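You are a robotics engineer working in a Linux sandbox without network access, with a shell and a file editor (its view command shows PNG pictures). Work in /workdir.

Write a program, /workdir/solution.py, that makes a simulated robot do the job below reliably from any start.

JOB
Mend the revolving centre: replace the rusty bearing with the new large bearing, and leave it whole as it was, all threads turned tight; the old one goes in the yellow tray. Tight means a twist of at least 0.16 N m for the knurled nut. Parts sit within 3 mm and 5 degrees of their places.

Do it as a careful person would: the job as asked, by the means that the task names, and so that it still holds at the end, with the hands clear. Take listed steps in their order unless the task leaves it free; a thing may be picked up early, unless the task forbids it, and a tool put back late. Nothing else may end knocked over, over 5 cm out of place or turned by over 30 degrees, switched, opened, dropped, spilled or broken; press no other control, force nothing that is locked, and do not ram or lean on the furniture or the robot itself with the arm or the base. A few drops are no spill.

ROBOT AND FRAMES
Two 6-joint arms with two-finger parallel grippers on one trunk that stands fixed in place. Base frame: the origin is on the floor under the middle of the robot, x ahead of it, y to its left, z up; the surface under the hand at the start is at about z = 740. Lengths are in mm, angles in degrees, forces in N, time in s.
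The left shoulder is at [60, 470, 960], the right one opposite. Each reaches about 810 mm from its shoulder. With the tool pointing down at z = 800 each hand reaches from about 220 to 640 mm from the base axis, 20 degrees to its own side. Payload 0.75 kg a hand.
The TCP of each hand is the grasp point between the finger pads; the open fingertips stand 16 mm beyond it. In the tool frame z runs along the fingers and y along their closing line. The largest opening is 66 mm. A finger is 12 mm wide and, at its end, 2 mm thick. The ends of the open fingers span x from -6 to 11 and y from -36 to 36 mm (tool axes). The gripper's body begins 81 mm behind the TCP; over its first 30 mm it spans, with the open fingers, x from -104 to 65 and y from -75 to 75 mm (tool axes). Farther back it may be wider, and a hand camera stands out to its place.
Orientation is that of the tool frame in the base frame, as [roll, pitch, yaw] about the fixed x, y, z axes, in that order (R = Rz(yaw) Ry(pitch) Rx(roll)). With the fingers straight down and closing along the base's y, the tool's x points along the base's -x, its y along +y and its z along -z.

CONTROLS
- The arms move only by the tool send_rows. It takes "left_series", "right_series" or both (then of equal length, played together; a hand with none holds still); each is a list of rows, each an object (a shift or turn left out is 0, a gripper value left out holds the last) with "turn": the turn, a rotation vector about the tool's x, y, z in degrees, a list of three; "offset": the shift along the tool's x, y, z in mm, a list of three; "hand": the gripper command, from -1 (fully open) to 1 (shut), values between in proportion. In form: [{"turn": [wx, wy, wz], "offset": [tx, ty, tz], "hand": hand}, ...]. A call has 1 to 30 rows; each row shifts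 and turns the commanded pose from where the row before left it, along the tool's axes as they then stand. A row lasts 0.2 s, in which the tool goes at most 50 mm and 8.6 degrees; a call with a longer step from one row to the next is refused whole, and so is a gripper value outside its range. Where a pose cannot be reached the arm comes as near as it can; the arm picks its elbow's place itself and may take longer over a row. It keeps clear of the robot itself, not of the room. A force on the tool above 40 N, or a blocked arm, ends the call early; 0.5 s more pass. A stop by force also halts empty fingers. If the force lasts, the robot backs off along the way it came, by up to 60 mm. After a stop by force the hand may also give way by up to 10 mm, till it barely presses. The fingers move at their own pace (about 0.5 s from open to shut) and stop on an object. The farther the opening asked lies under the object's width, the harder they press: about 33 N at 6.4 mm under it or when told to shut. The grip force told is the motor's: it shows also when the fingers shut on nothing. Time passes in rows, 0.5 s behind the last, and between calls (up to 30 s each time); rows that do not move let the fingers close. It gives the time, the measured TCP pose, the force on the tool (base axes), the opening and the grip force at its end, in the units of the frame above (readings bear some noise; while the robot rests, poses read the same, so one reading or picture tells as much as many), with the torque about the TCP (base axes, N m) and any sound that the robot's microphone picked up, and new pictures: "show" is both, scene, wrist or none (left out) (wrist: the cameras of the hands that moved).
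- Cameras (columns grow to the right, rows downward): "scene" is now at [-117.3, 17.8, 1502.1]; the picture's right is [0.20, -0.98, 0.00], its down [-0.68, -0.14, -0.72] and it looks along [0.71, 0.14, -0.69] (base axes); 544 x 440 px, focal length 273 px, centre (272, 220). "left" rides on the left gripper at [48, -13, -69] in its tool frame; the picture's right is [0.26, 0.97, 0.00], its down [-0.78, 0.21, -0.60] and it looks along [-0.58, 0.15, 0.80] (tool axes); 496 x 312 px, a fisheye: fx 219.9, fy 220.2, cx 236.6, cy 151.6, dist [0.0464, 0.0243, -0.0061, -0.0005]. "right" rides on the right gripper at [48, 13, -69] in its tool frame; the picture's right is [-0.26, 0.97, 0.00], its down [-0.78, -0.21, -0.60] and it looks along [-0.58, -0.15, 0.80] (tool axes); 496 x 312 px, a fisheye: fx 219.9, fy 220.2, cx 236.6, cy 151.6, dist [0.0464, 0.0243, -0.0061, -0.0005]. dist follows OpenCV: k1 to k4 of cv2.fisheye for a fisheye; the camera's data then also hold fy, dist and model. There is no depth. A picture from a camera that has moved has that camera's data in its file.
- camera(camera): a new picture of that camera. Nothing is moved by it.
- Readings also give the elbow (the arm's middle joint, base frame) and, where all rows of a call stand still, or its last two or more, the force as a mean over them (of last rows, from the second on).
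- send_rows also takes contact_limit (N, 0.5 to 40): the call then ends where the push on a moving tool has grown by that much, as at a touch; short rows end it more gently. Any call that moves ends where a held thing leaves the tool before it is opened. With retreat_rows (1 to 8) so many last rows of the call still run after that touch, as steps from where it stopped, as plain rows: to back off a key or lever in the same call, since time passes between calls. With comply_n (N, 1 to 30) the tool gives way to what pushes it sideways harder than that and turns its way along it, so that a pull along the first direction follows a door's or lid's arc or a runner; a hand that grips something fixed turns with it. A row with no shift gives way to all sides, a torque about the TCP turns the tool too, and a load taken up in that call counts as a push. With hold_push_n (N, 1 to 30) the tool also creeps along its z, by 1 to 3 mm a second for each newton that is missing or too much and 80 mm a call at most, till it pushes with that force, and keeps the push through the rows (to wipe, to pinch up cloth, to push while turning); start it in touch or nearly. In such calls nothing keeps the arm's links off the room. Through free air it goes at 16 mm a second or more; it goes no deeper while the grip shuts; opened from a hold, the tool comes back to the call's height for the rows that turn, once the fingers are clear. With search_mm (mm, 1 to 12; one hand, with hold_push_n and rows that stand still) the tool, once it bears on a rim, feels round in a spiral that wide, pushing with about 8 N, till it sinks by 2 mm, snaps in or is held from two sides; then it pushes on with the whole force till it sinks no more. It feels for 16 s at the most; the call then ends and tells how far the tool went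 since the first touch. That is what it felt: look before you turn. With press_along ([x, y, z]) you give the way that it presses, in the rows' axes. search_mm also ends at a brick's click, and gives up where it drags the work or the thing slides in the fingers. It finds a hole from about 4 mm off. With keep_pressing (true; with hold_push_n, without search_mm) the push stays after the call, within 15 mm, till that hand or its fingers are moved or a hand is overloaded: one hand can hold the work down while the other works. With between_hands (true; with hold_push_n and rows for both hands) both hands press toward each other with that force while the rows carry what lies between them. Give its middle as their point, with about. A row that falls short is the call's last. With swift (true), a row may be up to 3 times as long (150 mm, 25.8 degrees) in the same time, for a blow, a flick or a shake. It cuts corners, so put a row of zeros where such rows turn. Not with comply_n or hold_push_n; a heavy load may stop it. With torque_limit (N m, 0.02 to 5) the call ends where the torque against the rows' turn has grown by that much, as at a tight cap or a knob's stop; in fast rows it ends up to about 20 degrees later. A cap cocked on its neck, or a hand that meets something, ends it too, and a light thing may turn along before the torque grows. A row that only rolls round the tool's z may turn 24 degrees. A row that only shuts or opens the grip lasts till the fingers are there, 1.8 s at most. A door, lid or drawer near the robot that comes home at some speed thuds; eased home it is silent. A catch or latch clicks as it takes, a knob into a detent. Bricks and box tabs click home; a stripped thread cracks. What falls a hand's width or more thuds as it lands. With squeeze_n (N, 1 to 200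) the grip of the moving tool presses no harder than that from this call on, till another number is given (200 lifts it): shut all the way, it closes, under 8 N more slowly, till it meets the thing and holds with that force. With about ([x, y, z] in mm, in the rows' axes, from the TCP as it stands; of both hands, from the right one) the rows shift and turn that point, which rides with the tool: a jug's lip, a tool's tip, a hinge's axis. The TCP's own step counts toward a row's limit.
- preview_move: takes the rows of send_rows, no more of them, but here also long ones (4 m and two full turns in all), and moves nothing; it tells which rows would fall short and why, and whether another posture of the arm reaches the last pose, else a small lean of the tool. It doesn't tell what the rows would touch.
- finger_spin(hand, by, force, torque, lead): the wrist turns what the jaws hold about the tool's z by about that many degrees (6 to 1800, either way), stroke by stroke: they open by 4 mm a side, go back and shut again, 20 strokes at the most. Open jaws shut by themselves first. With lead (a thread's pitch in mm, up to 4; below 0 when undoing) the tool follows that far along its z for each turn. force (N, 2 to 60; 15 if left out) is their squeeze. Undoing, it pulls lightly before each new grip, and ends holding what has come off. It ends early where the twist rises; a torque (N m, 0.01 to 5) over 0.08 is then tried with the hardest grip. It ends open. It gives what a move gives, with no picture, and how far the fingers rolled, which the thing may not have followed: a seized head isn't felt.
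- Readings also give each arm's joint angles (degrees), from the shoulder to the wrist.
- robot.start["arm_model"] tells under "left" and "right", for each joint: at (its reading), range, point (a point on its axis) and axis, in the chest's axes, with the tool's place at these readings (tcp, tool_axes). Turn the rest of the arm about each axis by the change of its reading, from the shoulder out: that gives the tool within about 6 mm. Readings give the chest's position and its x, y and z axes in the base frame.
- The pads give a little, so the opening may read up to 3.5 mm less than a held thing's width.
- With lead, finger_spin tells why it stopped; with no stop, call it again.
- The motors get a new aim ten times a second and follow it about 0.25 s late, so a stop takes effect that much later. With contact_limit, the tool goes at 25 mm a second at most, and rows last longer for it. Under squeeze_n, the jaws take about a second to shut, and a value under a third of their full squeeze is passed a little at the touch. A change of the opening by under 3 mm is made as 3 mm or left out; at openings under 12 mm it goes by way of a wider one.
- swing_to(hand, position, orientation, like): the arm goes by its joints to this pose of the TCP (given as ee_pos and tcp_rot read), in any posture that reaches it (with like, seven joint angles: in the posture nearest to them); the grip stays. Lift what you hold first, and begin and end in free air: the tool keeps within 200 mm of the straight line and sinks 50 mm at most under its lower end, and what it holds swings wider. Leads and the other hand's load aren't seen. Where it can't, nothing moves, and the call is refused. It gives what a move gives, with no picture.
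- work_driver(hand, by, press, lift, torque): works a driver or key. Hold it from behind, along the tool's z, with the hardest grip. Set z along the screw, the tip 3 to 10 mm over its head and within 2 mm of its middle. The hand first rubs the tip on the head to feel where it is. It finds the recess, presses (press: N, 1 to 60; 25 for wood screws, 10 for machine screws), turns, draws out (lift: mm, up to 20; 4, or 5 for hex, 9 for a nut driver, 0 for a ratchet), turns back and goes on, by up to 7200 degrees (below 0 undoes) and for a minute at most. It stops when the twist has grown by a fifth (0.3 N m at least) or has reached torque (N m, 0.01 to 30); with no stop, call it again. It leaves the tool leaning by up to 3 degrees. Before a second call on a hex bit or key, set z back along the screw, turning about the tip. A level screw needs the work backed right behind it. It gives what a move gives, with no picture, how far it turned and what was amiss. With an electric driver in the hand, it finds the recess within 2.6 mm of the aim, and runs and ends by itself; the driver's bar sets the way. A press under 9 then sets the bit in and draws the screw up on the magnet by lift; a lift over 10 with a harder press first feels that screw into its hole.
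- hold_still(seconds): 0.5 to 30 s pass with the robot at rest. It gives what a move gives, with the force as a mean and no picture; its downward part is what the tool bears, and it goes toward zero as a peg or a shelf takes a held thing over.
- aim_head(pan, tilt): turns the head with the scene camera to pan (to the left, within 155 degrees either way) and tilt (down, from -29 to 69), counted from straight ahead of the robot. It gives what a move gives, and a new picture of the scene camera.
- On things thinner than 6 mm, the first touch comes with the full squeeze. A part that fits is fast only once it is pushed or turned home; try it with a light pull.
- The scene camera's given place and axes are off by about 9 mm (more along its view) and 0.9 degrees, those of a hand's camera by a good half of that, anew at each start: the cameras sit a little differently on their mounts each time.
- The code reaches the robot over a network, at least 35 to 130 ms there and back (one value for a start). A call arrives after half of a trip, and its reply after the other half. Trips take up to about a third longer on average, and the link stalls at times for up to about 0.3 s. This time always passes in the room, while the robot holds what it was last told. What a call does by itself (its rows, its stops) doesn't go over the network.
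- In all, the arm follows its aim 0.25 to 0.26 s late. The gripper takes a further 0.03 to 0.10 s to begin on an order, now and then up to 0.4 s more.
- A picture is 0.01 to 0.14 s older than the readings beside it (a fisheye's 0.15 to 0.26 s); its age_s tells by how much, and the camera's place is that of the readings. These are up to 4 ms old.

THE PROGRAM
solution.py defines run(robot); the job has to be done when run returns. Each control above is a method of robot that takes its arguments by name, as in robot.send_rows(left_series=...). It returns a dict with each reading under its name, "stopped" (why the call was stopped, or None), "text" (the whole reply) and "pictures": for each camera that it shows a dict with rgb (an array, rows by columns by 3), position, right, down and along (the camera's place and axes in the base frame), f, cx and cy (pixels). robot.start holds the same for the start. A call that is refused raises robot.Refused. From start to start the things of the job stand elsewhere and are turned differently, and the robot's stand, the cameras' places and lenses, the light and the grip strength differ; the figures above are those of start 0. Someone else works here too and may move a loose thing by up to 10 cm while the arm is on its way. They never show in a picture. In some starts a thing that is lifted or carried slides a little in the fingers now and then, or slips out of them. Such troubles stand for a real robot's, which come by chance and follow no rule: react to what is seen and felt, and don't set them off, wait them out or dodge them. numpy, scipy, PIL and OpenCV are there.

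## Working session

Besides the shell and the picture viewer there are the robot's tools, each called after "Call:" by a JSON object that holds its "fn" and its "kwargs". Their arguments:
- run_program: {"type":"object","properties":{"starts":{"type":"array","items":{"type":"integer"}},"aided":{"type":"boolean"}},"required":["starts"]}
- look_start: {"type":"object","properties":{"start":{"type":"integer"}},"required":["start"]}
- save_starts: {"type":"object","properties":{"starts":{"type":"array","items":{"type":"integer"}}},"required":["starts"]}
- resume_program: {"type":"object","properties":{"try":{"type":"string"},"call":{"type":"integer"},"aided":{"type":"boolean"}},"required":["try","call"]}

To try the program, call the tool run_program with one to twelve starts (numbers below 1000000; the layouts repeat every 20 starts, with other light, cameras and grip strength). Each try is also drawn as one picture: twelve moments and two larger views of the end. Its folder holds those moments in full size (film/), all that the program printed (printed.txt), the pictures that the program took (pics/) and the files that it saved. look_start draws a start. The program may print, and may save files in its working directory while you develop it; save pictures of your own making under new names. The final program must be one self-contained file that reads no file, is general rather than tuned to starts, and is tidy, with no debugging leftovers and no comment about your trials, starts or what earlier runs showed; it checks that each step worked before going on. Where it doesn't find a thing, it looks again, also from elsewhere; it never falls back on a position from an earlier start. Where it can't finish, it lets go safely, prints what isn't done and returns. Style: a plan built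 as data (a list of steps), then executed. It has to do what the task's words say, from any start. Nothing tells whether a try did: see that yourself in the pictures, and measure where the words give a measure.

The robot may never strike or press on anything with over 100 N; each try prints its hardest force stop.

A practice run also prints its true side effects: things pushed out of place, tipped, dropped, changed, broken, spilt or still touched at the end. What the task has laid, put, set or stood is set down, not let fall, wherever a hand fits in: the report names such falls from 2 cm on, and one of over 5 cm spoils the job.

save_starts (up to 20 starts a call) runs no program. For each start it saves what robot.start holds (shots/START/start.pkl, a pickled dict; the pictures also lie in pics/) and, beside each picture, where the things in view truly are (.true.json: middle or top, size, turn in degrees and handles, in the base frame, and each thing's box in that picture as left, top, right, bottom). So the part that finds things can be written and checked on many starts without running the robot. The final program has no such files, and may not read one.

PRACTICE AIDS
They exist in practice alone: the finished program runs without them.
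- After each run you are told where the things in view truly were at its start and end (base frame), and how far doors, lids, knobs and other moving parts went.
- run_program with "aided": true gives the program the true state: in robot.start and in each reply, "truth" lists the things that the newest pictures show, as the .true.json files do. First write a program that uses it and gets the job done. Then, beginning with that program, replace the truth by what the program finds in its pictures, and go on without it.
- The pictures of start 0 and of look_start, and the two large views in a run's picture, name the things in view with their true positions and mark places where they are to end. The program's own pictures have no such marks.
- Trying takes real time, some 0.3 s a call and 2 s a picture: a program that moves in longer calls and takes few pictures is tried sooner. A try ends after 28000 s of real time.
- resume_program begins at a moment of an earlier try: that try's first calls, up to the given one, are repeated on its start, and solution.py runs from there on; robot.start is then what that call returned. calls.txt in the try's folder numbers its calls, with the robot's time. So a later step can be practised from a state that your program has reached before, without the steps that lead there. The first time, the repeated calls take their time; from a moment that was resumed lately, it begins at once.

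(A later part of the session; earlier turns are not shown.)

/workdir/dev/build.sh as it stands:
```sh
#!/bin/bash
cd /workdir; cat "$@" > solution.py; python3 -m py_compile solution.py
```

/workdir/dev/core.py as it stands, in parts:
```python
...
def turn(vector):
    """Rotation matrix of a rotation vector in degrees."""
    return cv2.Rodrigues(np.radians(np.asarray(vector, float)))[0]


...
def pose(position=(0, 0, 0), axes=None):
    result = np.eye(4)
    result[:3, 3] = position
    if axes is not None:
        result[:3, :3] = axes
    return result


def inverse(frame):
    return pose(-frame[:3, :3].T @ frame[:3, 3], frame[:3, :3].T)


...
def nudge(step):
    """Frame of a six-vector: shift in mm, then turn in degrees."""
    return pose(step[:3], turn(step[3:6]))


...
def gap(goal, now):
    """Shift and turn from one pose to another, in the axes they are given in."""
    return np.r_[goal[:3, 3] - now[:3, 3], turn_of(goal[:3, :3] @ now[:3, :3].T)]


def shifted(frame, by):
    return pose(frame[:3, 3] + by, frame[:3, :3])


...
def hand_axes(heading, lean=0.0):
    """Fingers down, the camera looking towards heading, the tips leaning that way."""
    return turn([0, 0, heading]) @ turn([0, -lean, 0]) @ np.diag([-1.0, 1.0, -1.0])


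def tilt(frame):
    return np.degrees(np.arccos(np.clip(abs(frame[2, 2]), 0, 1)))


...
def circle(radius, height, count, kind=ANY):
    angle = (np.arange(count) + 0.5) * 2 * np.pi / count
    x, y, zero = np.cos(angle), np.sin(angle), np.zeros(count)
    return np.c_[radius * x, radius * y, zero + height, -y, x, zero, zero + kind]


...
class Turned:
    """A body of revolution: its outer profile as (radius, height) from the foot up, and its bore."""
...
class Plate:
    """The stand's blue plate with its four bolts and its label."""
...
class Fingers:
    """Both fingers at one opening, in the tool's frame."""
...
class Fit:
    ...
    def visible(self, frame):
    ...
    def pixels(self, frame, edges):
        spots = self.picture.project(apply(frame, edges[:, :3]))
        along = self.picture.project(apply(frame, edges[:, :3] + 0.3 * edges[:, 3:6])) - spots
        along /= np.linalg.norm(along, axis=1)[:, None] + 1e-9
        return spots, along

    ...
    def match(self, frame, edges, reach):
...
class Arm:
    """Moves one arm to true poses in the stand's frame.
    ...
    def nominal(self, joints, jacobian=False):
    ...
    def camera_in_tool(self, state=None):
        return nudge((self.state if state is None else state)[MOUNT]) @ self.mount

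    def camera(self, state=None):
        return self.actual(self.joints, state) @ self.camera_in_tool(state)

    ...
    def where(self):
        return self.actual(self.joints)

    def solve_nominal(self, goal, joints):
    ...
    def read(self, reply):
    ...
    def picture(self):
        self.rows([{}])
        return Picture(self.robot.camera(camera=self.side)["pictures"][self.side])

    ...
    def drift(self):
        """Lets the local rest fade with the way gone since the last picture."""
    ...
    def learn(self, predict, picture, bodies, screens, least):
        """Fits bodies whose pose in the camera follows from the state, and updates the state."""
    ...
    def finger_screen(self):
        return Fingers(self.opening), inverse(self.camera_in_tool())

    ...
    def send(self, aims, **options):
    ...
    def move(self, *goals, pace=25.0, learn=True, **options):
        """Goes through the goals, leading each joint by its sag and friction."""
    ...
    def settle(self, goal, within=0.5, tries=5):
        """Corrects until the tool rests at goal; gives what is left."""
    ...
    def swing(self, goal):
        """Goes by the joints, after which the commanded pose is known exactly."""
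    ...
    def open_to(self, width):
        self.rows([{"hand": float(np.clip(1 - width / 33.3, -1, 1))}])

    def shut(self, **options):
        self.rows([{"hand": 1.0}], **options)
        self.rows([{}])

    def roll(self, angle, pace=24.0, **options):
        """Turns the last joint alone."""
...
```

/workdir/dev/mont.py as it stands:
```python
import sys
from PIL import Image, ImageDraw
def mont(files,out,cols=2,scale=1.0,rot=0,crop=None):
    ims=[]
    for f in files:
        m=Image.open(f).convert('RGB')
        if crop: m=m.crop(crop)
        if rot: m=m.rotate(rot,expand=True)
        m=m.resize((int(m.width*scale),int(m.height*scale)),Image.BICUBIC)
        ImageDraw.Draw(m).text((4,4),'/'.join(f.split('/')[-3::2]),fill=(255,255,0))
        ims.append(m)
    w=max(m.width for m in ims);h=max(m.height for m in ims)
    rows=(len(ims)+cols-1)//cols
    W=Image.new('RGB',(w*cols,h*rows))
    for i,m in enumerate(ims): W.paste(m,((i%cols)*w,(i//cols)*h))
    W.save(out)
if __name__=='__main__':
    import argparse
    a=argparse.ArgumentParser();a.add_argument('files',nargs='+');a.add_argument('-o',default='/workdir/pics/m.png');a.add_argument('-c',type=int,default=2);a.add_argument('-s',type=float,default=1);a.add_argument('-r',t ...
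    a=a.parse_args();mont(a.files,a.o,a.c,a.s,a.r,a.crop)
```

```bash
cd /workdir; cat > dev/dbg.py <<'E'


# ---- DEBUG
import pickle,os
np.set_printoptions(precision=2,suppress=True,linewidth=170)
class Logged:
    """records calls; replays an earlier try's replies when dev/resume.txt names one"""
    def __init__(s,robot):
        s._r=robot;s.start=robot.start;s.Refused=robot.Refused;s.log=[];s.shots=[];s.n=0;s.truth={};s.old=[];s.upto=0
        if robot.start['clock']>0.5:
            name,call=open('/workdir/dev/resume.txt').read().split()
            d=pickle.load(open('/workdir/runs/%s/log.pkl'%name,'rb'));s.old=d['log'];s.upto=int(call);s.start=d['start']
        s.truth={t['name']:t for t in s.start.get('truth') or []}
    def __getattr__(s,name):
        def g(**k):
            if s.n<s.upto:
                n,k0,r=s.old[s.n]
                if n!=name: raise RuntimeError('replay differs at %d: %s / %s'%(s.n+1,n,name))
            else: r=getattr(s._r,name)(**k)
            s.n+=1
            if r.get('truth'): s.truth.update({t['name']:t for t in r['truth']})
            s.log.append((name,k,r));return r
        return g
    def save(s): pickle.dump(dict(log=s.log,shots=s.shots,start=s.start),open('log.pkl','wb'))
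def overlay(pic,fits,text=''):
    im=cv2.resize(pic.rgb,None,fx=2,fy=2,interpolation=cv2.INTER_CUBIC)
    for fit,found in fits:
        e=fit.visible(found.frame)
        if len(e)==0: continue
        uv,_=fit.pixels(found.frame,e);t,n,w=fit.match(found.frame,e,2);ok=(np.abs(((t-uv)*n).sum(1))<1)&(w>0)
        for p,o in zip(uv,ok): cv2.circle(im,(int((p[0]*2+.5)*16),int((p[1]*2+.5)*16)),14,(0,255,0) if o else (255,0,0),-1,cv2.LINE_AA,4)
        text+=' %.2f/%d'%(found.share,found.weight)
    cv2.putText(im,text,(130,18),0,.55,(255,255,255),3);cv2.putText(im,text,(130,18),0,.55,(0,0,0),1)
    return im
E
cat > dev/exp3.py <<'E'

POST=Turned([(20,11),(20,46),(11,46),(11,65)],outlined=False)
CONE=Turned([(27.1,0),(27.1,25.8),(14.3,48)],rings=[(27.1,0),(27.1,25.8)])
COLLAR=Turned([(13.6,0),(13.6,10)],rings=[(13.6,0)])
NUT=Turned([(13.85,0),(13.85,14)],bore=5.3,rings=[(13.85,.5),(13.85,14),(5.3,14)])
GHOST=Turned([(19,46),(19,100),(6,100),(6,138)],outlined=False)
def run(robot):
    robot=Logged(robot)
    try: main(robot)
    finally: robot.save()
def main(robot):
    C=[np.array(t['centre']) for t in robot.start['truth'] if t['name']=='knurled nut'][0]
    stand=pose([C[0],C[1],740])
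    A=Arm(robot,'left',stand);B=Arm(robot,'right',stand)
    B.swing(pose([250-C[0],-350-C[1],300],hand_axes(30)))
    hd=np.degrees(np.arctan2(C[1]-470,C[0]-60))
    bodies=[(Plate(),pose()),(POST,pose()),(CONE,pose([0,0,65])),(COLLAR,pose([0,0,113])),(NUT,pose([0,0,124]))]
    def tr(n):
        t=robot.truth.get(n)
        return None if t is None else (np.array(t['centre'])-[C[0],C[1],740],t['size'],t['yaw'],t['tilt'])
    def look(tag,fingers=False,learn=True):
        p=A.picture();A.drift();fits=[]
        if fingers:
            A.learn(lambda s:inverse(A.camera_in_tool(s)),p,[(Fingers(A.opening),pose())],(),.5);fits.append(A.last_fit)
        w=A.where
        if learn:
            f=A.learn(lambda s:inverse(A.camera(s)),p,bodies,[A.finger_screen()],.45);fits.append(A.last_fit)
        print(robot.n,tag,'jump',gap(A.where,w)[:3],'at',A.where[:3,3],'tilt %.2f'%tilt(A.where))
        robot.shots.append(dict(tag=tag,n=robot.n,cam=A.camera(),tool=A.where,opening=A.opening,truth=dict(robot.truth)))
        cv2.imwrite('v%02d.jpg'%len(robot.shots),overlay(p,fits,tag)[:,:,::-1])
    def P(h,d,z,lean=0,xy=(0,0)): return pose(turn([0,0,h])@[-d,0,z]+[xy[0],xy[1],0],hand_axes(h,lean))
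    A.swing(P(hd,60,220));look('a',True)
    A.open_to(45)
    A.move(P(hd+45,40,190));look('b',True)
    A.move(P(hd-30,40,190));look('c',True)
    A.move(P(hd-120,0,170));look('d')
    h0=hd-120
    z=141.5
    for i in range(16):
        A.move(P(h0,0,z),pace=5);left=A.settle(P(h0,0,z),1.0,1)
        A.shut()
        A.roll(-240)
        if i>=7:
            w1=A.where[:3,3]
            A.move(shifted(A.where,[0,0,5]),pace=2,learn=False);w2=A.where[:3,3]
            if w2[2]-w1[2]>3: break
            A.send([A.joints+A.sag])
        A.open_to(38)
        A.roll(240)
        z+=1.0
    A.move(shifted(A.where,[0,0,25]),pace=5)
    def park(name,xy,tip_over_foot,top):
        z=tip_over_foot+16
        A.move(P(hd,0,top),P(hd,0,top,xy=xy),P(hd,0,z+15,xy=xy));look(name+' held',learn=False);print(tr(name))
        A.move(P(hd,0,z-4,xy=xy),pace=3,learn=False);print('down',A.where[:3,3],z,A.force)
        A.open_to(min(66,A.opening+14));A.move(P(hd,0,z+30,xy=xy),pace=8);look(name+' parked',learn=False);print(tr(name))
        A.move(P(hd,0,190,xy=xy))
    def views():
        A.open_to(66)
        A.move(P(hd,70,170,15));look('v1')
        A.move(P(hd-25,90,120,40));look('v2')
        A.move(P(hd,60,190,0))
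    def take(name,tip,width,lift):
        A.open_to(min(66,width+14))
        A.move(P(hd,0,175));look(name+' over')
        A.move(P(hd,0,tip+16),pace=6);print(A.settle(P(hd,0,tip+16),1.0,2)[:3])
        A.shut();look(name+' shut',learn=False);print(A.opening,tr(name))
        A.move(P(hd,0,tip+16+lift),pace=5,learn=False);print('lifted',A.where[:3,3],A.force);look(name+' lifted',learn=False);print(A.opening,tr(name))
    park('knurled nut',(0,130),1.5,190);del bodies[-1]
    views()
    take('flanged collar',114.5,27,50);del bodies[-1]
    park('flanged collar',(-60,130),13.5,190)
    views()
    take('cone head',75,54,85);bodies[-1]=(GHOST,pose())
    park('cone head',(-130,140),10,190)
    views()
    for n in robot.truth: print(n,tr(n),robot.truth[n].get('foot_top_z'))
E
dev/build.sh dev/core.py dev/dbg.py dev/exp3.py
```

```text
(no output)
```

Call:
{"fn": "run_program", "kwargs": {"starts": [1], "aided": true}}

```text
start 1: the program crashed; ended at 236 s after 161 calls; force stops 0; side effects: none; picture: runs/007_start1/film.png
truly, at the start (base frame, mm): large bearing middle [531.0, 57.0, 745.0], turned 49.0 degrees; cone head middle [480.0, 140.0, 829.0], turned -90.0 degrees; flanged collar middle [480.0, 140.0, 852.0], turned -90.0 degrees; knurled nut middle [480.0, 140.0, 871.0], turned -90.0 degrees; scrap tray top [386.0, 19.0, 744.0], turned -157.0 degrees; yellow tray middle [386.0, 19.0, 752.0], turned -157.0 degrees
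truly, at the end (base frame, mm): large bearing middle [531.0, 57.0, 745.0], turned 49.0 degrees; brass spacer middle [480.0, 140.0, 825.0], turned -90.0 degrees; small bearing middle [480.0, 140.0, 837.0], turned -90.0 degrees; cone head middle [348.0, 281.0, 764.0], turned -90.0 degrees; flanged collar middle [421.0, 269.0, 751.0], turned -90.0 degrees; knurled nut middle [483.0, 267.0, 747.0], turned 25.0 degrees; rusty bearing middle [480.0, 140.0, 813.0], turned -90.0 degrees; scrap tray top [386.0, 19.0, 744.0], turned -157.0 degrees; yellow tray middle [386.0, 19.0, 752.0], turned -157.0 degrees; leaflet middle [731.0, 257.0, 873.0], turned -96.0 degrees
lar lifted jump [0. 0. 0.] at [  0.02  -0.24 183.64] tilt 0.18
25.7 (array([  0.,   0., 165.]), [27.0, 27.0, 22.0], -90.0, 0)
116 flanged collar held jump [0. 0. 0.] at [-61.08 129.57  44.09] tilt 0.22
(array([-60., 130.,  26.]), [27.0, 27.0, 22.0], -90.0, 0)
down [-60.18 128.74  29.33] 29.5 [-2.7  2.3 10. ]
121 flanged collar parked jump [0. 0. 0.] at [-57.39 127.    63.34] tilt 0.82
(array([-59., 129.,  11.]), [27.0, 27.0, 22.0], -90.0, 0)
126 v1 jump [-0.01 -0.01  0.28] at [-56.27  43.88 167.48] tilt 14.69
129 v2 jump [ 0.22 -0.02 -0.17] at [-38.78  79.6  121.85] tilt 40.38
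134 cone head over jump [ 0.26 -0.12 -0.14] at [ -0.82  -0.82 172.21] tilt 0.11
[-1.64  1.59 -0.27]
141 cone head shut jump [0. 0. 0.] at [ 2.4  -2.42 92.3 ] tilt 0.75
53.5 (array([ 0., -1., 90.]), [54.0, 54.0, 48.0], -90.0, 0)
lifted [ -0.91   1.28 168.24] [-0.3 -0.4 -7.1]
144 cone head lifted jump [0. 0. 0.] at [ -0.43   0.6  170.02] tilt 0.46
53.5 (array([ -3.,   3., 167.]), [54.0, 54.0, 48.0], -90.0, 1)
147 cone head held jump [0. 0. 0.] at [-130.67  138.76   39.37] tilt 0.37
(array([-131.,  141.,   36.]), [54.0, 54.0, 48.0], -90.0, 1)
down [-131.07  139.43   26.44] 26 [-6.3  0.7 14.5]
152 cone head parked jump [0. 0. 0.] at [-124.21  136.99   61.62] tilt 1.08
(array([-132.,  141.,   24.]), [54.0, 54.0, 48.0], -90.0, 0)
157 v1 jump [ 0.03 -0.01 -0.03] at [-54.7   42.88 170.66] tilt 14.93
160 v2 jump [ 0.06 -0.08 -0.36] at [-41.   79.1 119.9] tilt 40.15
large bearing (array([ 51., -83.,   5.]), [35.0, 35.0, 10.0], 49.0, 0) [740.0, 750.0]
cone head (array([-132.,  141.,   24.]), [54.0, 54.0, 48.0], -90.0, 0) [740.0, 788.0]
flanged collar (array([-59., 129.,  11.]), [27.0, 27.0, 22.0], -90.0, 0) [740.0, 762.0]
knurled nut (array([  3., 127.,   7.]), [28.0, 28.0, 14.0], 25.0, 0) [740.0, 754.0]
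Traceback (most recent call last):
  File "solution.py", line 699, in run
    try: main(robot)
         ~~~~^^^^^^^
  File "solution.py", line 767, in main
    for n in robot.truth: print(n,tr(n),robot.truth[n].get('foot_top_z'))
                                  ~~^^^
  File "solution.py", line 710, in tr
    return None if t is None else (np.array(t['centre'])-[C[0],C[1],740],t['size'],t['yaw'],t['tilt'])
                                            ~^^^^^^^^^^
KeyError: 'centre'
```

```bash
cd /workdir; cat runs/007_start1/printed.txt | head -40; python3 - <<'E'
import pickle
d=pickle.load(open('runs/007_start1/log.pkl','rb'))
for n,t in d['shots'][-1]['truth'].items(): print(n,{k:v for k,v in t.items() if k not in('name','box')})
for i,s in enumerate(d['shots']): print(i+1,s['tag'],s['n'],end='; ')
E
nproc; free -g
```

```text
4 a jump [3.15 6.63 0.76] at [-46.47  43.94 224.44] tilt 5.09
8 b jump [1.55 0.25 0.01] at [-38.82  -6.16 187.95] tilt 0.09
11 c jump [-0.36 -0.05 -0.12] at [-15.46  37.77 190.55] tilt 0.10
14 d jump [-0.08 -0.31 -0.52] at [ -1.03  -1.11 168.82] tilt 0.28
85 knurled nut held jump [0. 0. 0.] at [  0.26 128.9   32.31] tilt 0.13
(array([  3., 127.,  21.]), [28.0, 28.0, 14.0], 25.0, 0)
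down [  0.18 128.95  17.99] 17.5 [-2.8  1.2 11.7]
90 knurled nut parked jump [0. 0. 0.] at [  1.55 129.3   49.58] tilt 0.65
(array([  3., 127.,   7.]), [28.0, 28.0, 14.0], 25.0, 0)
95 v1 jump [-0.06 -0.19 -0.25] at [-54.28  42.16 172.15] tilt 15.11
98 v2 jump [ 1.19 -1.47 -0.05] at [-39.72  78.87 119.78] tilt 40.36
103 flanged collar over jump [ 0.18 -0.38 -0.18] at [  0.41   0.26 174.93] tilt 0.20
[-0.35  0.11  0.45]
110 flanged collar shut jump [0. 0. 0.] at [  0.09   0.21 130.39] tilt 0.24
25.7 (array([  0.,   0., 113.]), [27.0, 27.0, 22.0], -90.0, 0)
lifted [  0.3    0.19 182.61] [-0.2  0.3 -1.3]
113 flanged collar lifted jump [0. 0. 0.] at [  0.02  -0.24 183.64] tilt 0.18
25.7 (array([  0.,   0., 165.]), [27.0, 27.0, 22.0], -90.0, 0)
116 flanged collar held jump [0. 0. 0.] at [-61.08 129.57  44.09] tilt 0.22
(array([-60., 130.,  26.]), [27.0, 27.0, 22.0], -90.0, 0)
down [-60.18 128.74  29.33] 29.5 [-2.7  2.3 10. ]
121 flanged collar parked jump [0. 0. 0.] at [-57.39 127.    63.34] tilt 0.82
(array([-59., 129.,  11.]), [27.0, 27.0, 22.0], -90.0, 0)
126 v1 jump [-0.01 -0.01  0.28] at [-56.27  43.88 167.48] tilt 14.69
129 v2 jump [ 0.22 -0.02 -0.17] at [-38.78  79.6  121.85] tilt 40.38
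134 cone head over jump [ 0.26 -0.12 -0.14] at [ -0.82  -0.82 172.21] tilt 0.11
[-1.64  1.59 -0.27]
141 cone head shut jump [0. 0. 0.] at [ 2.4  -2.42 92.3 ] tilt 0.75
53.5 (array([ 0., -1., 90.]), [54.0, 54.0, 48.0], -90.0, 0)
lifted [ -0.91   1.28 168.24] [-0.3 -0.4 -7.1]
144 cone head lifted jump [0. 0. 0.] at [ -0.43   0.6  170.02] tilt 0.46
53.5 (array([ -3.,   3., 167.]), [54.0, 54.0, 48.0], -90.0, 1)
147 cone head held jump [0. 0. 0.] at [-130.67  138.76   39.37] tilt 0.37
(array([-131.,  141.,   36.]), [54.0, 54.0, 48.0], -90.0, 1)
down [-131.07  139.43   26.44] 26 [-6.3  0.7 14.5]
152 cone head parked jump [0. 0. 0.] at [-124.21  136.99   61.62] tilt 1.08
(array([-132.,  141.,   24.]), [54.0, 54.0, 48.0], -90.0, 0)
157 v1 jump [ 0.03 -0.01 -0.03] at [-54.7   42.88 170.66] tilt 14.93
160 v2 jump [ 0.06 -0.08 -0.36] at [-41.   79.1 119.9] tilt 40.15
large bearing (array([ 51., -83.,   5.]), [35.0, 35.0, 10.0], 49.0, 0) [740.0, 750.0]
large bearing {'centre': [531.0, 57.0, 745.0], 'size': [35.0, 35.0, 10.0], 'yaw': 49.0, 'tilt': 0, 'foot_top_z': [740.0, 750.0]}
cone head {'centre': [348.0, 281.0, 764.0], 'size': [54.0, 54.0, 48.0], 'yaw': -90.0, 'tilt': 0, 'foot_top_z': [740.0, 788.0]}
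flanged collar {'centre': [421.0, 269.0, 751.0], 'size': [27.0, 27.0, 22.0], 'yaw': -90.0, 'tilt': 0, 'foot_top_z': [740.0, 762.0]}
knurled nut {'centre': [483.0, 267.0, 747.0], 'size': [28.0, 28.0, 14.0], 'yaw': 25.0, 'tilt': 0, 'foot_top_z': [740.0, 754.0]}
scrap tray {'top': [386.0, 19.0, 744.0], 'size': [124.0, 94.0], 'yaw': -157.0}
yellow tray {'centre': [386.0, 19.0, 752.0], 'size': [130.0, 100.0, 25.0], 'yaw': -157.0, 'tilt': 0, 'foot_top_z': [740.0, 765.0]}
leaflet {'centre': [731.0, 257.0, 873.0], 'size': [420.0, 193.0, 265.0], 'yaw': -96.0, 'tilt': 0, 'foot_top_z': [740.0, 1005.0]}
small bearing {'centre': [480.0, 140.0, 837.0], 'size': [32.0, 32.0, 9.0], 'yaw': -90.0, 'tilt': 0, 'foot_top_z': [833.0, 842.0]}
brass spacer {'centre': [480.0, 140.0, 825.0], 'size': [23.0, 23.0, 15.0], 'yaw': -90.0, 'tilt': 0, 'foot_top_z': [818.0, 833.0]}
rusty bearing {'centre': [480.0, 140.0, 813.0], 'size': [35.0, 35.0, 10.0], 'yaw': -90.0, 'tilt': 0, 'foot_top_z': [808.0, 818.0]}
1 a 4; 2 b 8; 3 c 11; 4 d 14; 5 knurled nut held 85; 6 knurled nut parked 90; 7 v1 95; 8 v2 98; 9 flanged collar over 103; 10 flanged collar shut 110; 11 flanged collar lifted 113; 12 flanged collar held 116; 13 flanged collar parked 121; 14 v1 126; 15 v2 129; 16 cone head over 134; 17 cone head shut 141; 18 cone head lifted 144; 19 cone head held 147; 20 cone head parked 152; 21 v1 157; 22 v2 160; 2
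               total        used        free      shared  buff/cache   available
Mem:               3           0           3           0           0           3
Swap:              0           0           0
```

```bash
cd /workdir; python3 dev/mont.py runs/007_start1/v{05,08,12,15,18,22}.jpg -c 2 -s 0.9 -o pics/m.png; python3 - <<'E'
import pickle,cv2,numpy as np
d=pickle.load(open('runs/007_start1/log.pkl','rb'))
ims=[]
for i in (7,14,21):
    s=d['shots'][i];im=d['log'][s['n']-1][2]['pictures']['left']['rgb'][::-1,::-1]
    ims.append(cv2.resize(im[60:290,190:330],None,fx=4,fy=4,interpolation=cv2.INTER_CUBIC))
cv2.imwrite('pics/n.png',np.hstack(ims)[:,:,::-1])
E
```

```text
(no output)
```

View /workdir/pics/m.png

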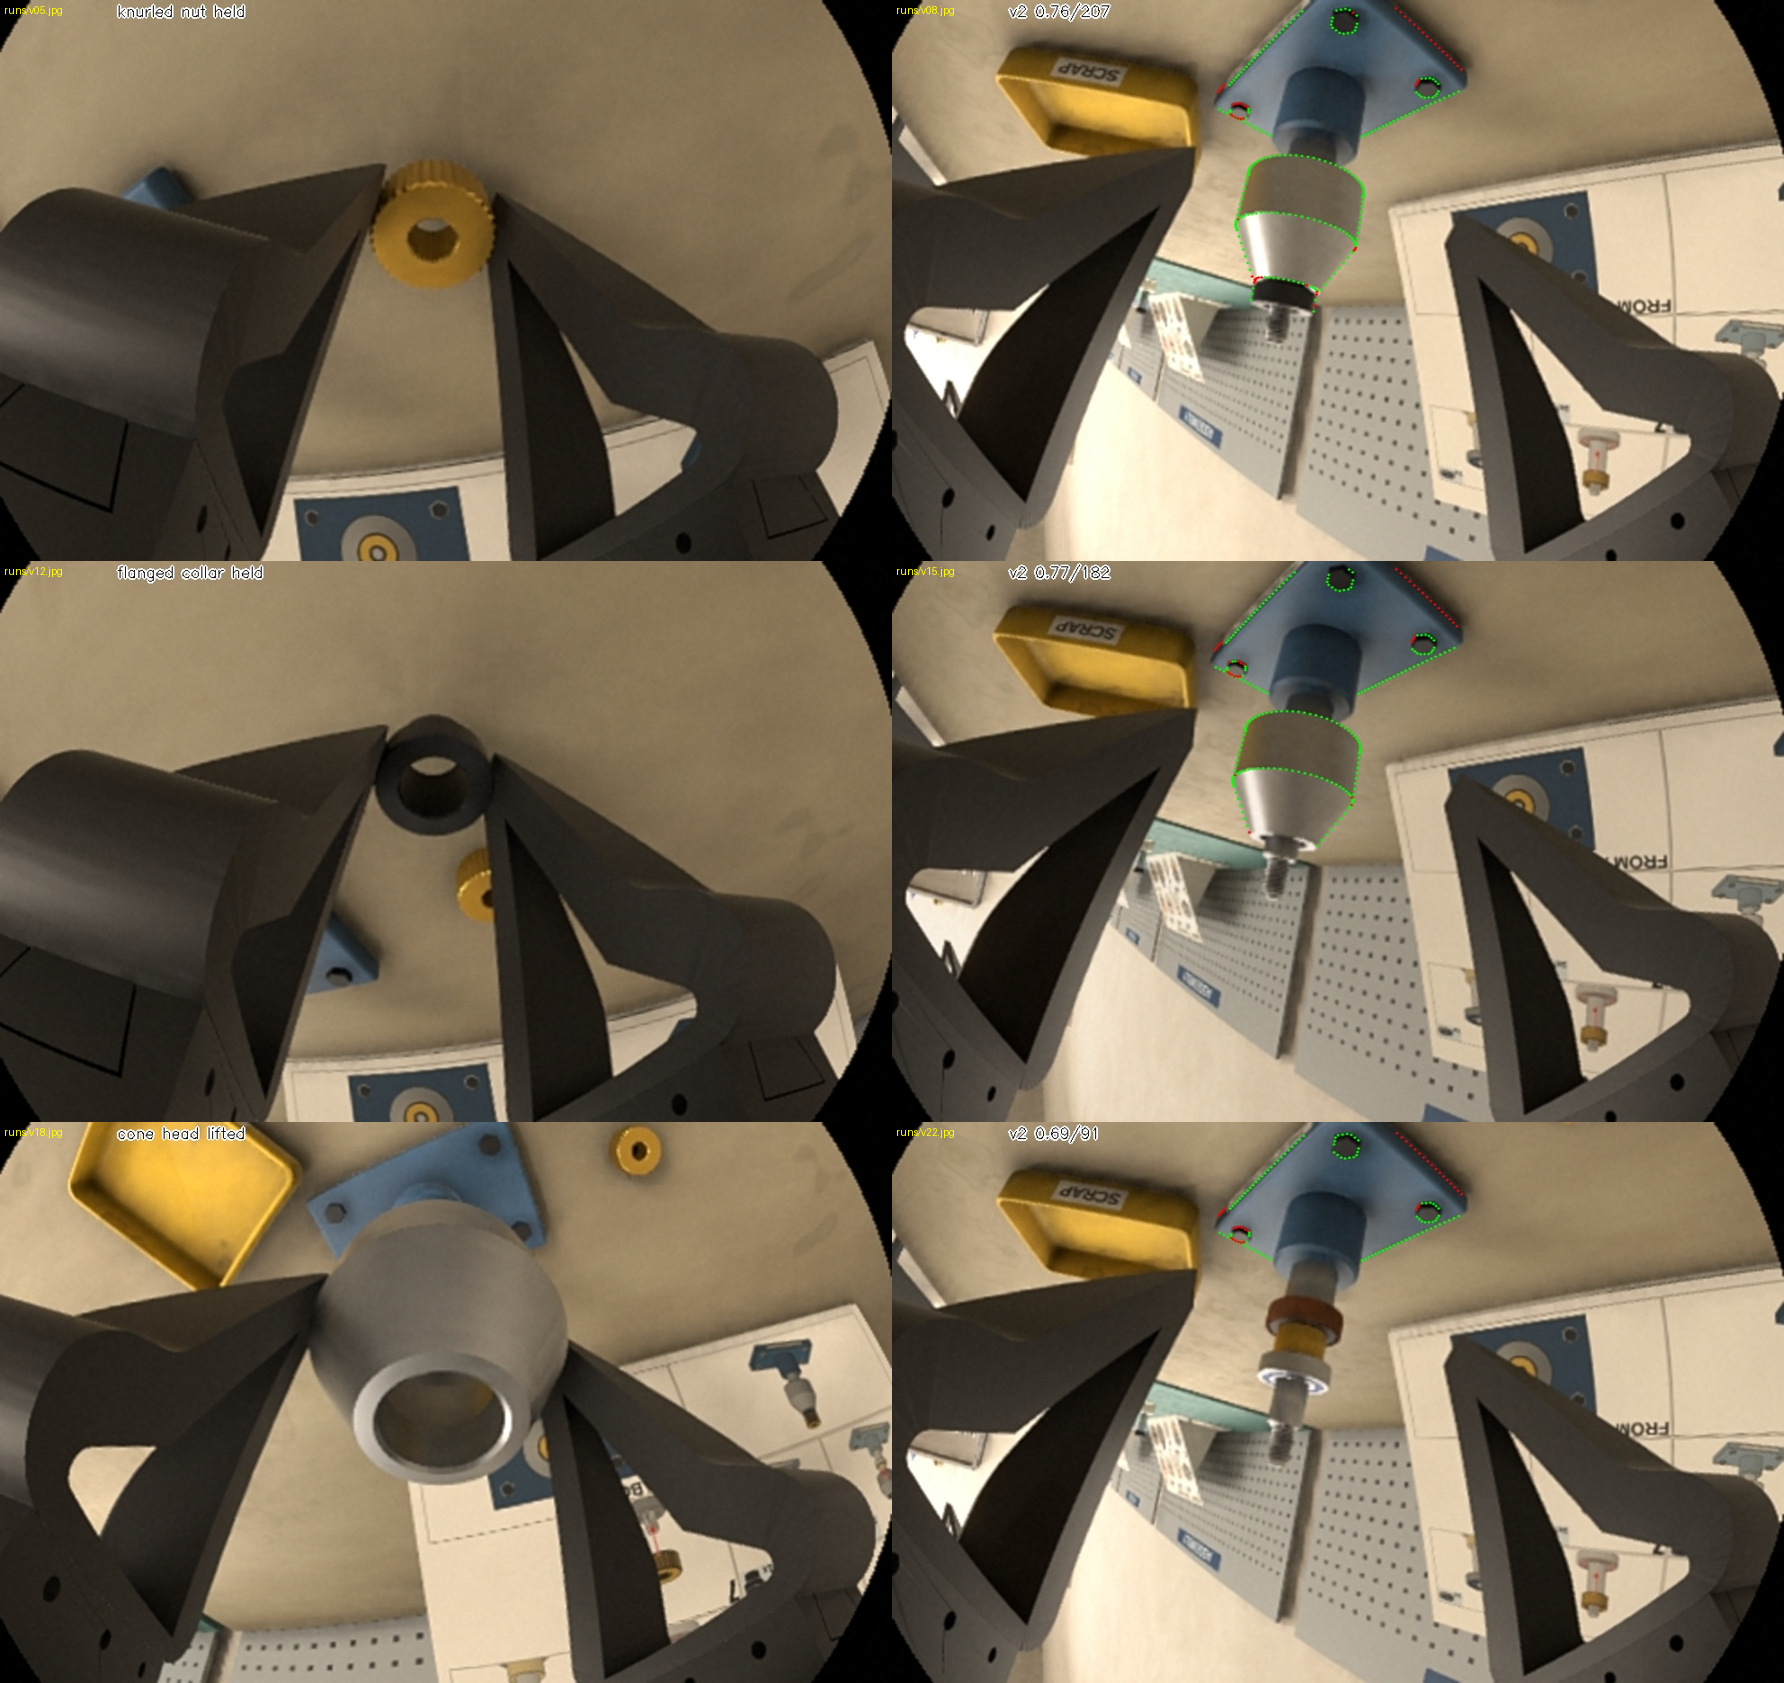

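View /workdir/pics/n.png

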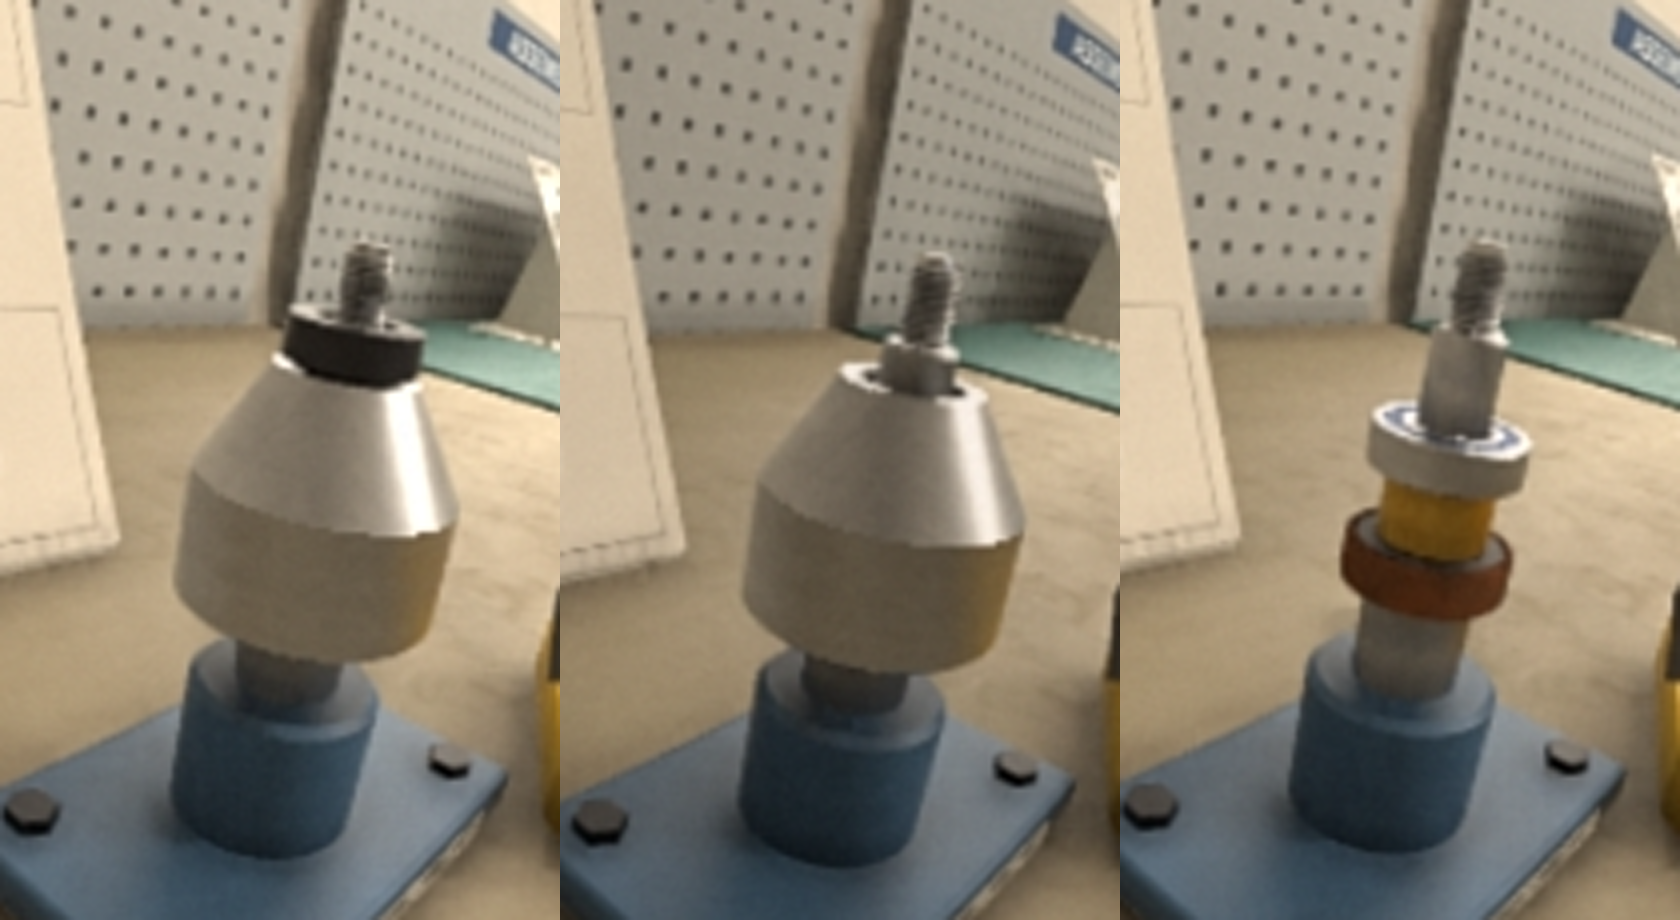

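```bash
cd /workdir
cat > dev/an3.py <<'E'
import pickle,sys,numpy as np
sys.path.insert(0,'dev')
from core import *
np.set_printoptions(precision=2,suppress=True,linewidth=200)
def load(f,side='left'):
    d=pickle.load(open(f,'rb'))
    class R: start=d['start']
    A=Arm(R,side,pose())
    cmd=A.command.copy();out=[]
    for i,(n,k,r) in enumerate(d['log']):
        if n=='swing_to' and k['hand']==side:
            cmd=pose(k['position'],Rotation.from_euler('xyz',k['orientation'],degrees=True).as_matrix())
        elif n=='send_rows' and side+'_series' in k:
            for row in k[side+'_series']: cmd=cmd@nudge(np.r_[row.get('offset',[0,0,0]),row.get('turn',[0,0,0])])
        else: continue
        A.read(r);qc=A.solve_nominal(cmd,A.joints);fr,J=A.nominal(A.joints,True)
        tau=np.degrees(J[:3].T)@A.force/1000+J[3:].T@A.moment
        out.append(dict(n=i+1,rows=len(k.get(side+'_series',[])),t=r['clock'],q=A.joints.copy(),qc=qc,e=qc-A.joints,tau=tau,F=A.force,op=A.opening,fr=fr,stopped=r['stopped']))
    return out,A
if __name__=='__main__':
    o,A=load(sys.argv[1])
    e=np.array([x['e'] for x in o]);tau=np.array([x['tau'] for x in o]);q=np.array([x['q'] for x in o])
    a=np.radians(q)
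    for j in range(6):
        cols=[-tau[:,j],np.ones(len(e))]
        X=np.array(cols).T;c=np.linalg.lstsq(X,e[:,j],rcond=None)[0];r=e[:,j]-X@c
        print(j,'deg/Nm',c,'rms',r.std(),'e range',e[:,j].min(),e[:,j].max())
    for x in o[::6]: print(x['n'],x['q'],x['e'],x['tau'])
E
python3 dev/an3.py runs/007_start1/log.pkl
```

```text
0 deg/Nm [0.57 0.01] rms 0.2356626186167651 e range -0.4176147643738446 0.41539938613365734
1 deg/Nm [ 0.23 -1.05] rms 0.6741237172748789 e range -2.5260564637757383 0.2362616035996261
2 deg/Nm [ 0.34 -0.73] rms 0.3114499182240501 e range -2.275298807462171 0.20345196793368814
3 deg/Nm [0.04 0.  ] rms 0.14839915300583528 e range -0.41568633271146327 0.45617816196173067
4 deg/Nm [0.05 0.16] rms 0.2841582272140378 e range -0.717492832578948 0.8651566847806578
5 deg/Nm [ 6.46 -0.11] rms 0.2812393227350098 e range -0.9325037179840621 0.9721583919514671
2 [38.37 23.71 75.36 -0.12 80.86  0.39] [-0.21 -0.35 -1.16  0.11 -0.02 -0.43] [0.18 0.29 1.63 0.12 1.18 0.04]
10 [ 35.21  28.36  74.18   3.4   73.56 -28.71] [-0.42 -1.72 -0.48  0.16  0.25 -0.33] [ 0.09 -0.38 -1.52  0.11 -1.01  0.04]
18 [  37.74   38.43   66.13    3.21   71.81 -116.19] [ 0.16 -0.53 -1.12  0.06 -0.13  0.36] [-0.33  0.11  1.53 -0.18  1.06 -0.1 ]
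24 [  37.57   38.4    66.02    3.42   71.92 -116.09] [-0.33 -1.97 -0.2   0.13 -0.08 -0.47] [ 0.16 -0.06 -0.89  0.09 -0.68  0.06]
30 [  37.44   38.19   66.17    3.51   71.58 -116.31] [ 0.36 -0.44 -1.2  -0.18  0.15 -0.31] [ 0.1  -0.97  0.09  0.06  0.59 -0.  ]
36 [  37.51   38.2    66.15    3.52   71.76 -116.59] [-0.3  -2.03 -0.26  0.03  0.24 -0.01] [ 0.13 -0.35 -1.72 -0.03 -1.26 -0.05]
42 [  37.52   38.32   65.58    3.32   72.37 -116.59] [ 0.34 -0.68 -0.78 -0.04 -0.23 -0.  ] [-0.36  0.16  1.43 -0.07  0.98  0.01]
48 [  37.59   37.82   66.12    3.2    71.9  -116.3 ] [ 0.28 -1.86 -0.33  0.07  0.43 -0.24] [-0.25 -0.03 -1.55 -0.05 -1.16  0.03]
54 [  37.56   38.04   65.79    3.42   72.38 -116.31] [-0.33 -0.5  -1.17  0.13 -0.05 -0.2 ] [ 0.03  0.18  1.39 -0.08  1.    0.  ]
60 [  37.62   37.85   65.87    3.19   72.26 -116.21] [ 0.29 -2.   -0.27  0.13  0.14 -0.31] [-0.15 -0.02 -1.48 -0.03 -1.09  0.02]
66 [  37.64   37.7    65.9     3.32   72.39 -115.99] [ 0.02 -1.36 -0.6   0.1   0.01 -0.77] [-0.19  0.31  0.06 -0.06 -0.12  0.06]
72 [ 37.48  38.14  65.09   3.79  73.17 123.1 ] [-0.03 -1.46 -0.48  0.11 -0.03 -0.01] [-0.32  1.47  0.7  -0.22 -0.08  0.  ]
78 [  37.42   37.89   65.38    3.51   72.79 -116.2 ] [-0.22 -0.5  -1.14 -0.16 -0.01  0.34] [ 0.3   0.2   1.57  0.03  1.15 -0.1 ]
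84 [24.69 36.48 93.75  3.61 45.78 -9.49] [ 0.19 -0.54 -0.22  0.14  0.11 -0.13] [ 0.04 -0.14 -0.06 -0.02  0.04 -0.03]
92 [24.49 21.41 85.36  3.49 69.07 -9.  ] [ 0.33 -1.63 -1.44  0.11  0.49  0.01] [-0.09  0.81  0.64 -0.05  0.09 -0.02]
100 [37.57 23.19 82.44  3.59 70.26  3.7 ] [ 0.29 -0.2  -1.41 -0.11  0.41  0.46] [-0.13  0.46  1.44 -0.08  0.88 -0.01]
107 [37.41 38.86 67.67  3.7  69.45  3.39] [-0.18 -1.94 -0.35 -0.24  0.21  0.05] [ 0.15 -0.51 -1.48  0.08 -1.03 -0.02]
115 [ 28.29  27.33 108.49   3.89  40.29  -6.  ] [ 0.29 -0.41 -0.43 -0.2   0.23  0.04] [-0.05 -0.56 -0.58  0.   -0.16 -0.01]
123 [28.14 11.72 99.21  3.52 64.71 -5.6 ] [-0.25 -1.33 -0.81 -0.    0.04 -0.14] [ 0.12  0.8   0.35  0.01 -0.08  0.01]
131 [37.52 23.22 82.97  3.51 70.17  4.12] [ 0.31 -0.12 -1.63 -0.04  0.39  0.03] [-0.    0.47  1.43 -0.08  0.83 -0.04]
138 [37.63 41.94 69.68  3.31 63.77  3.6 ] [ 0.26 -1.89 -1.41  0.09  0.59 -0.17] [-0.07  0.06 -0.13 -0.02 -0.11  0.01]
146 [ 32.68  20.11 123.69   4.09  32.5   -1.9 ] [ 0.26 -0.72 -0.29 -0.42  0.25  0.29] [-0.15  0.84  0.31 -0.1  -0.05 -0.02]
154 [ 32.61   0.62 114.76   3.5   60.46  -0.79] [-0.33 -1.31 -1.24  0.04  0.33 -0.33] [0.18 0.72 0.63 0.11 0.03 0.  ]
```

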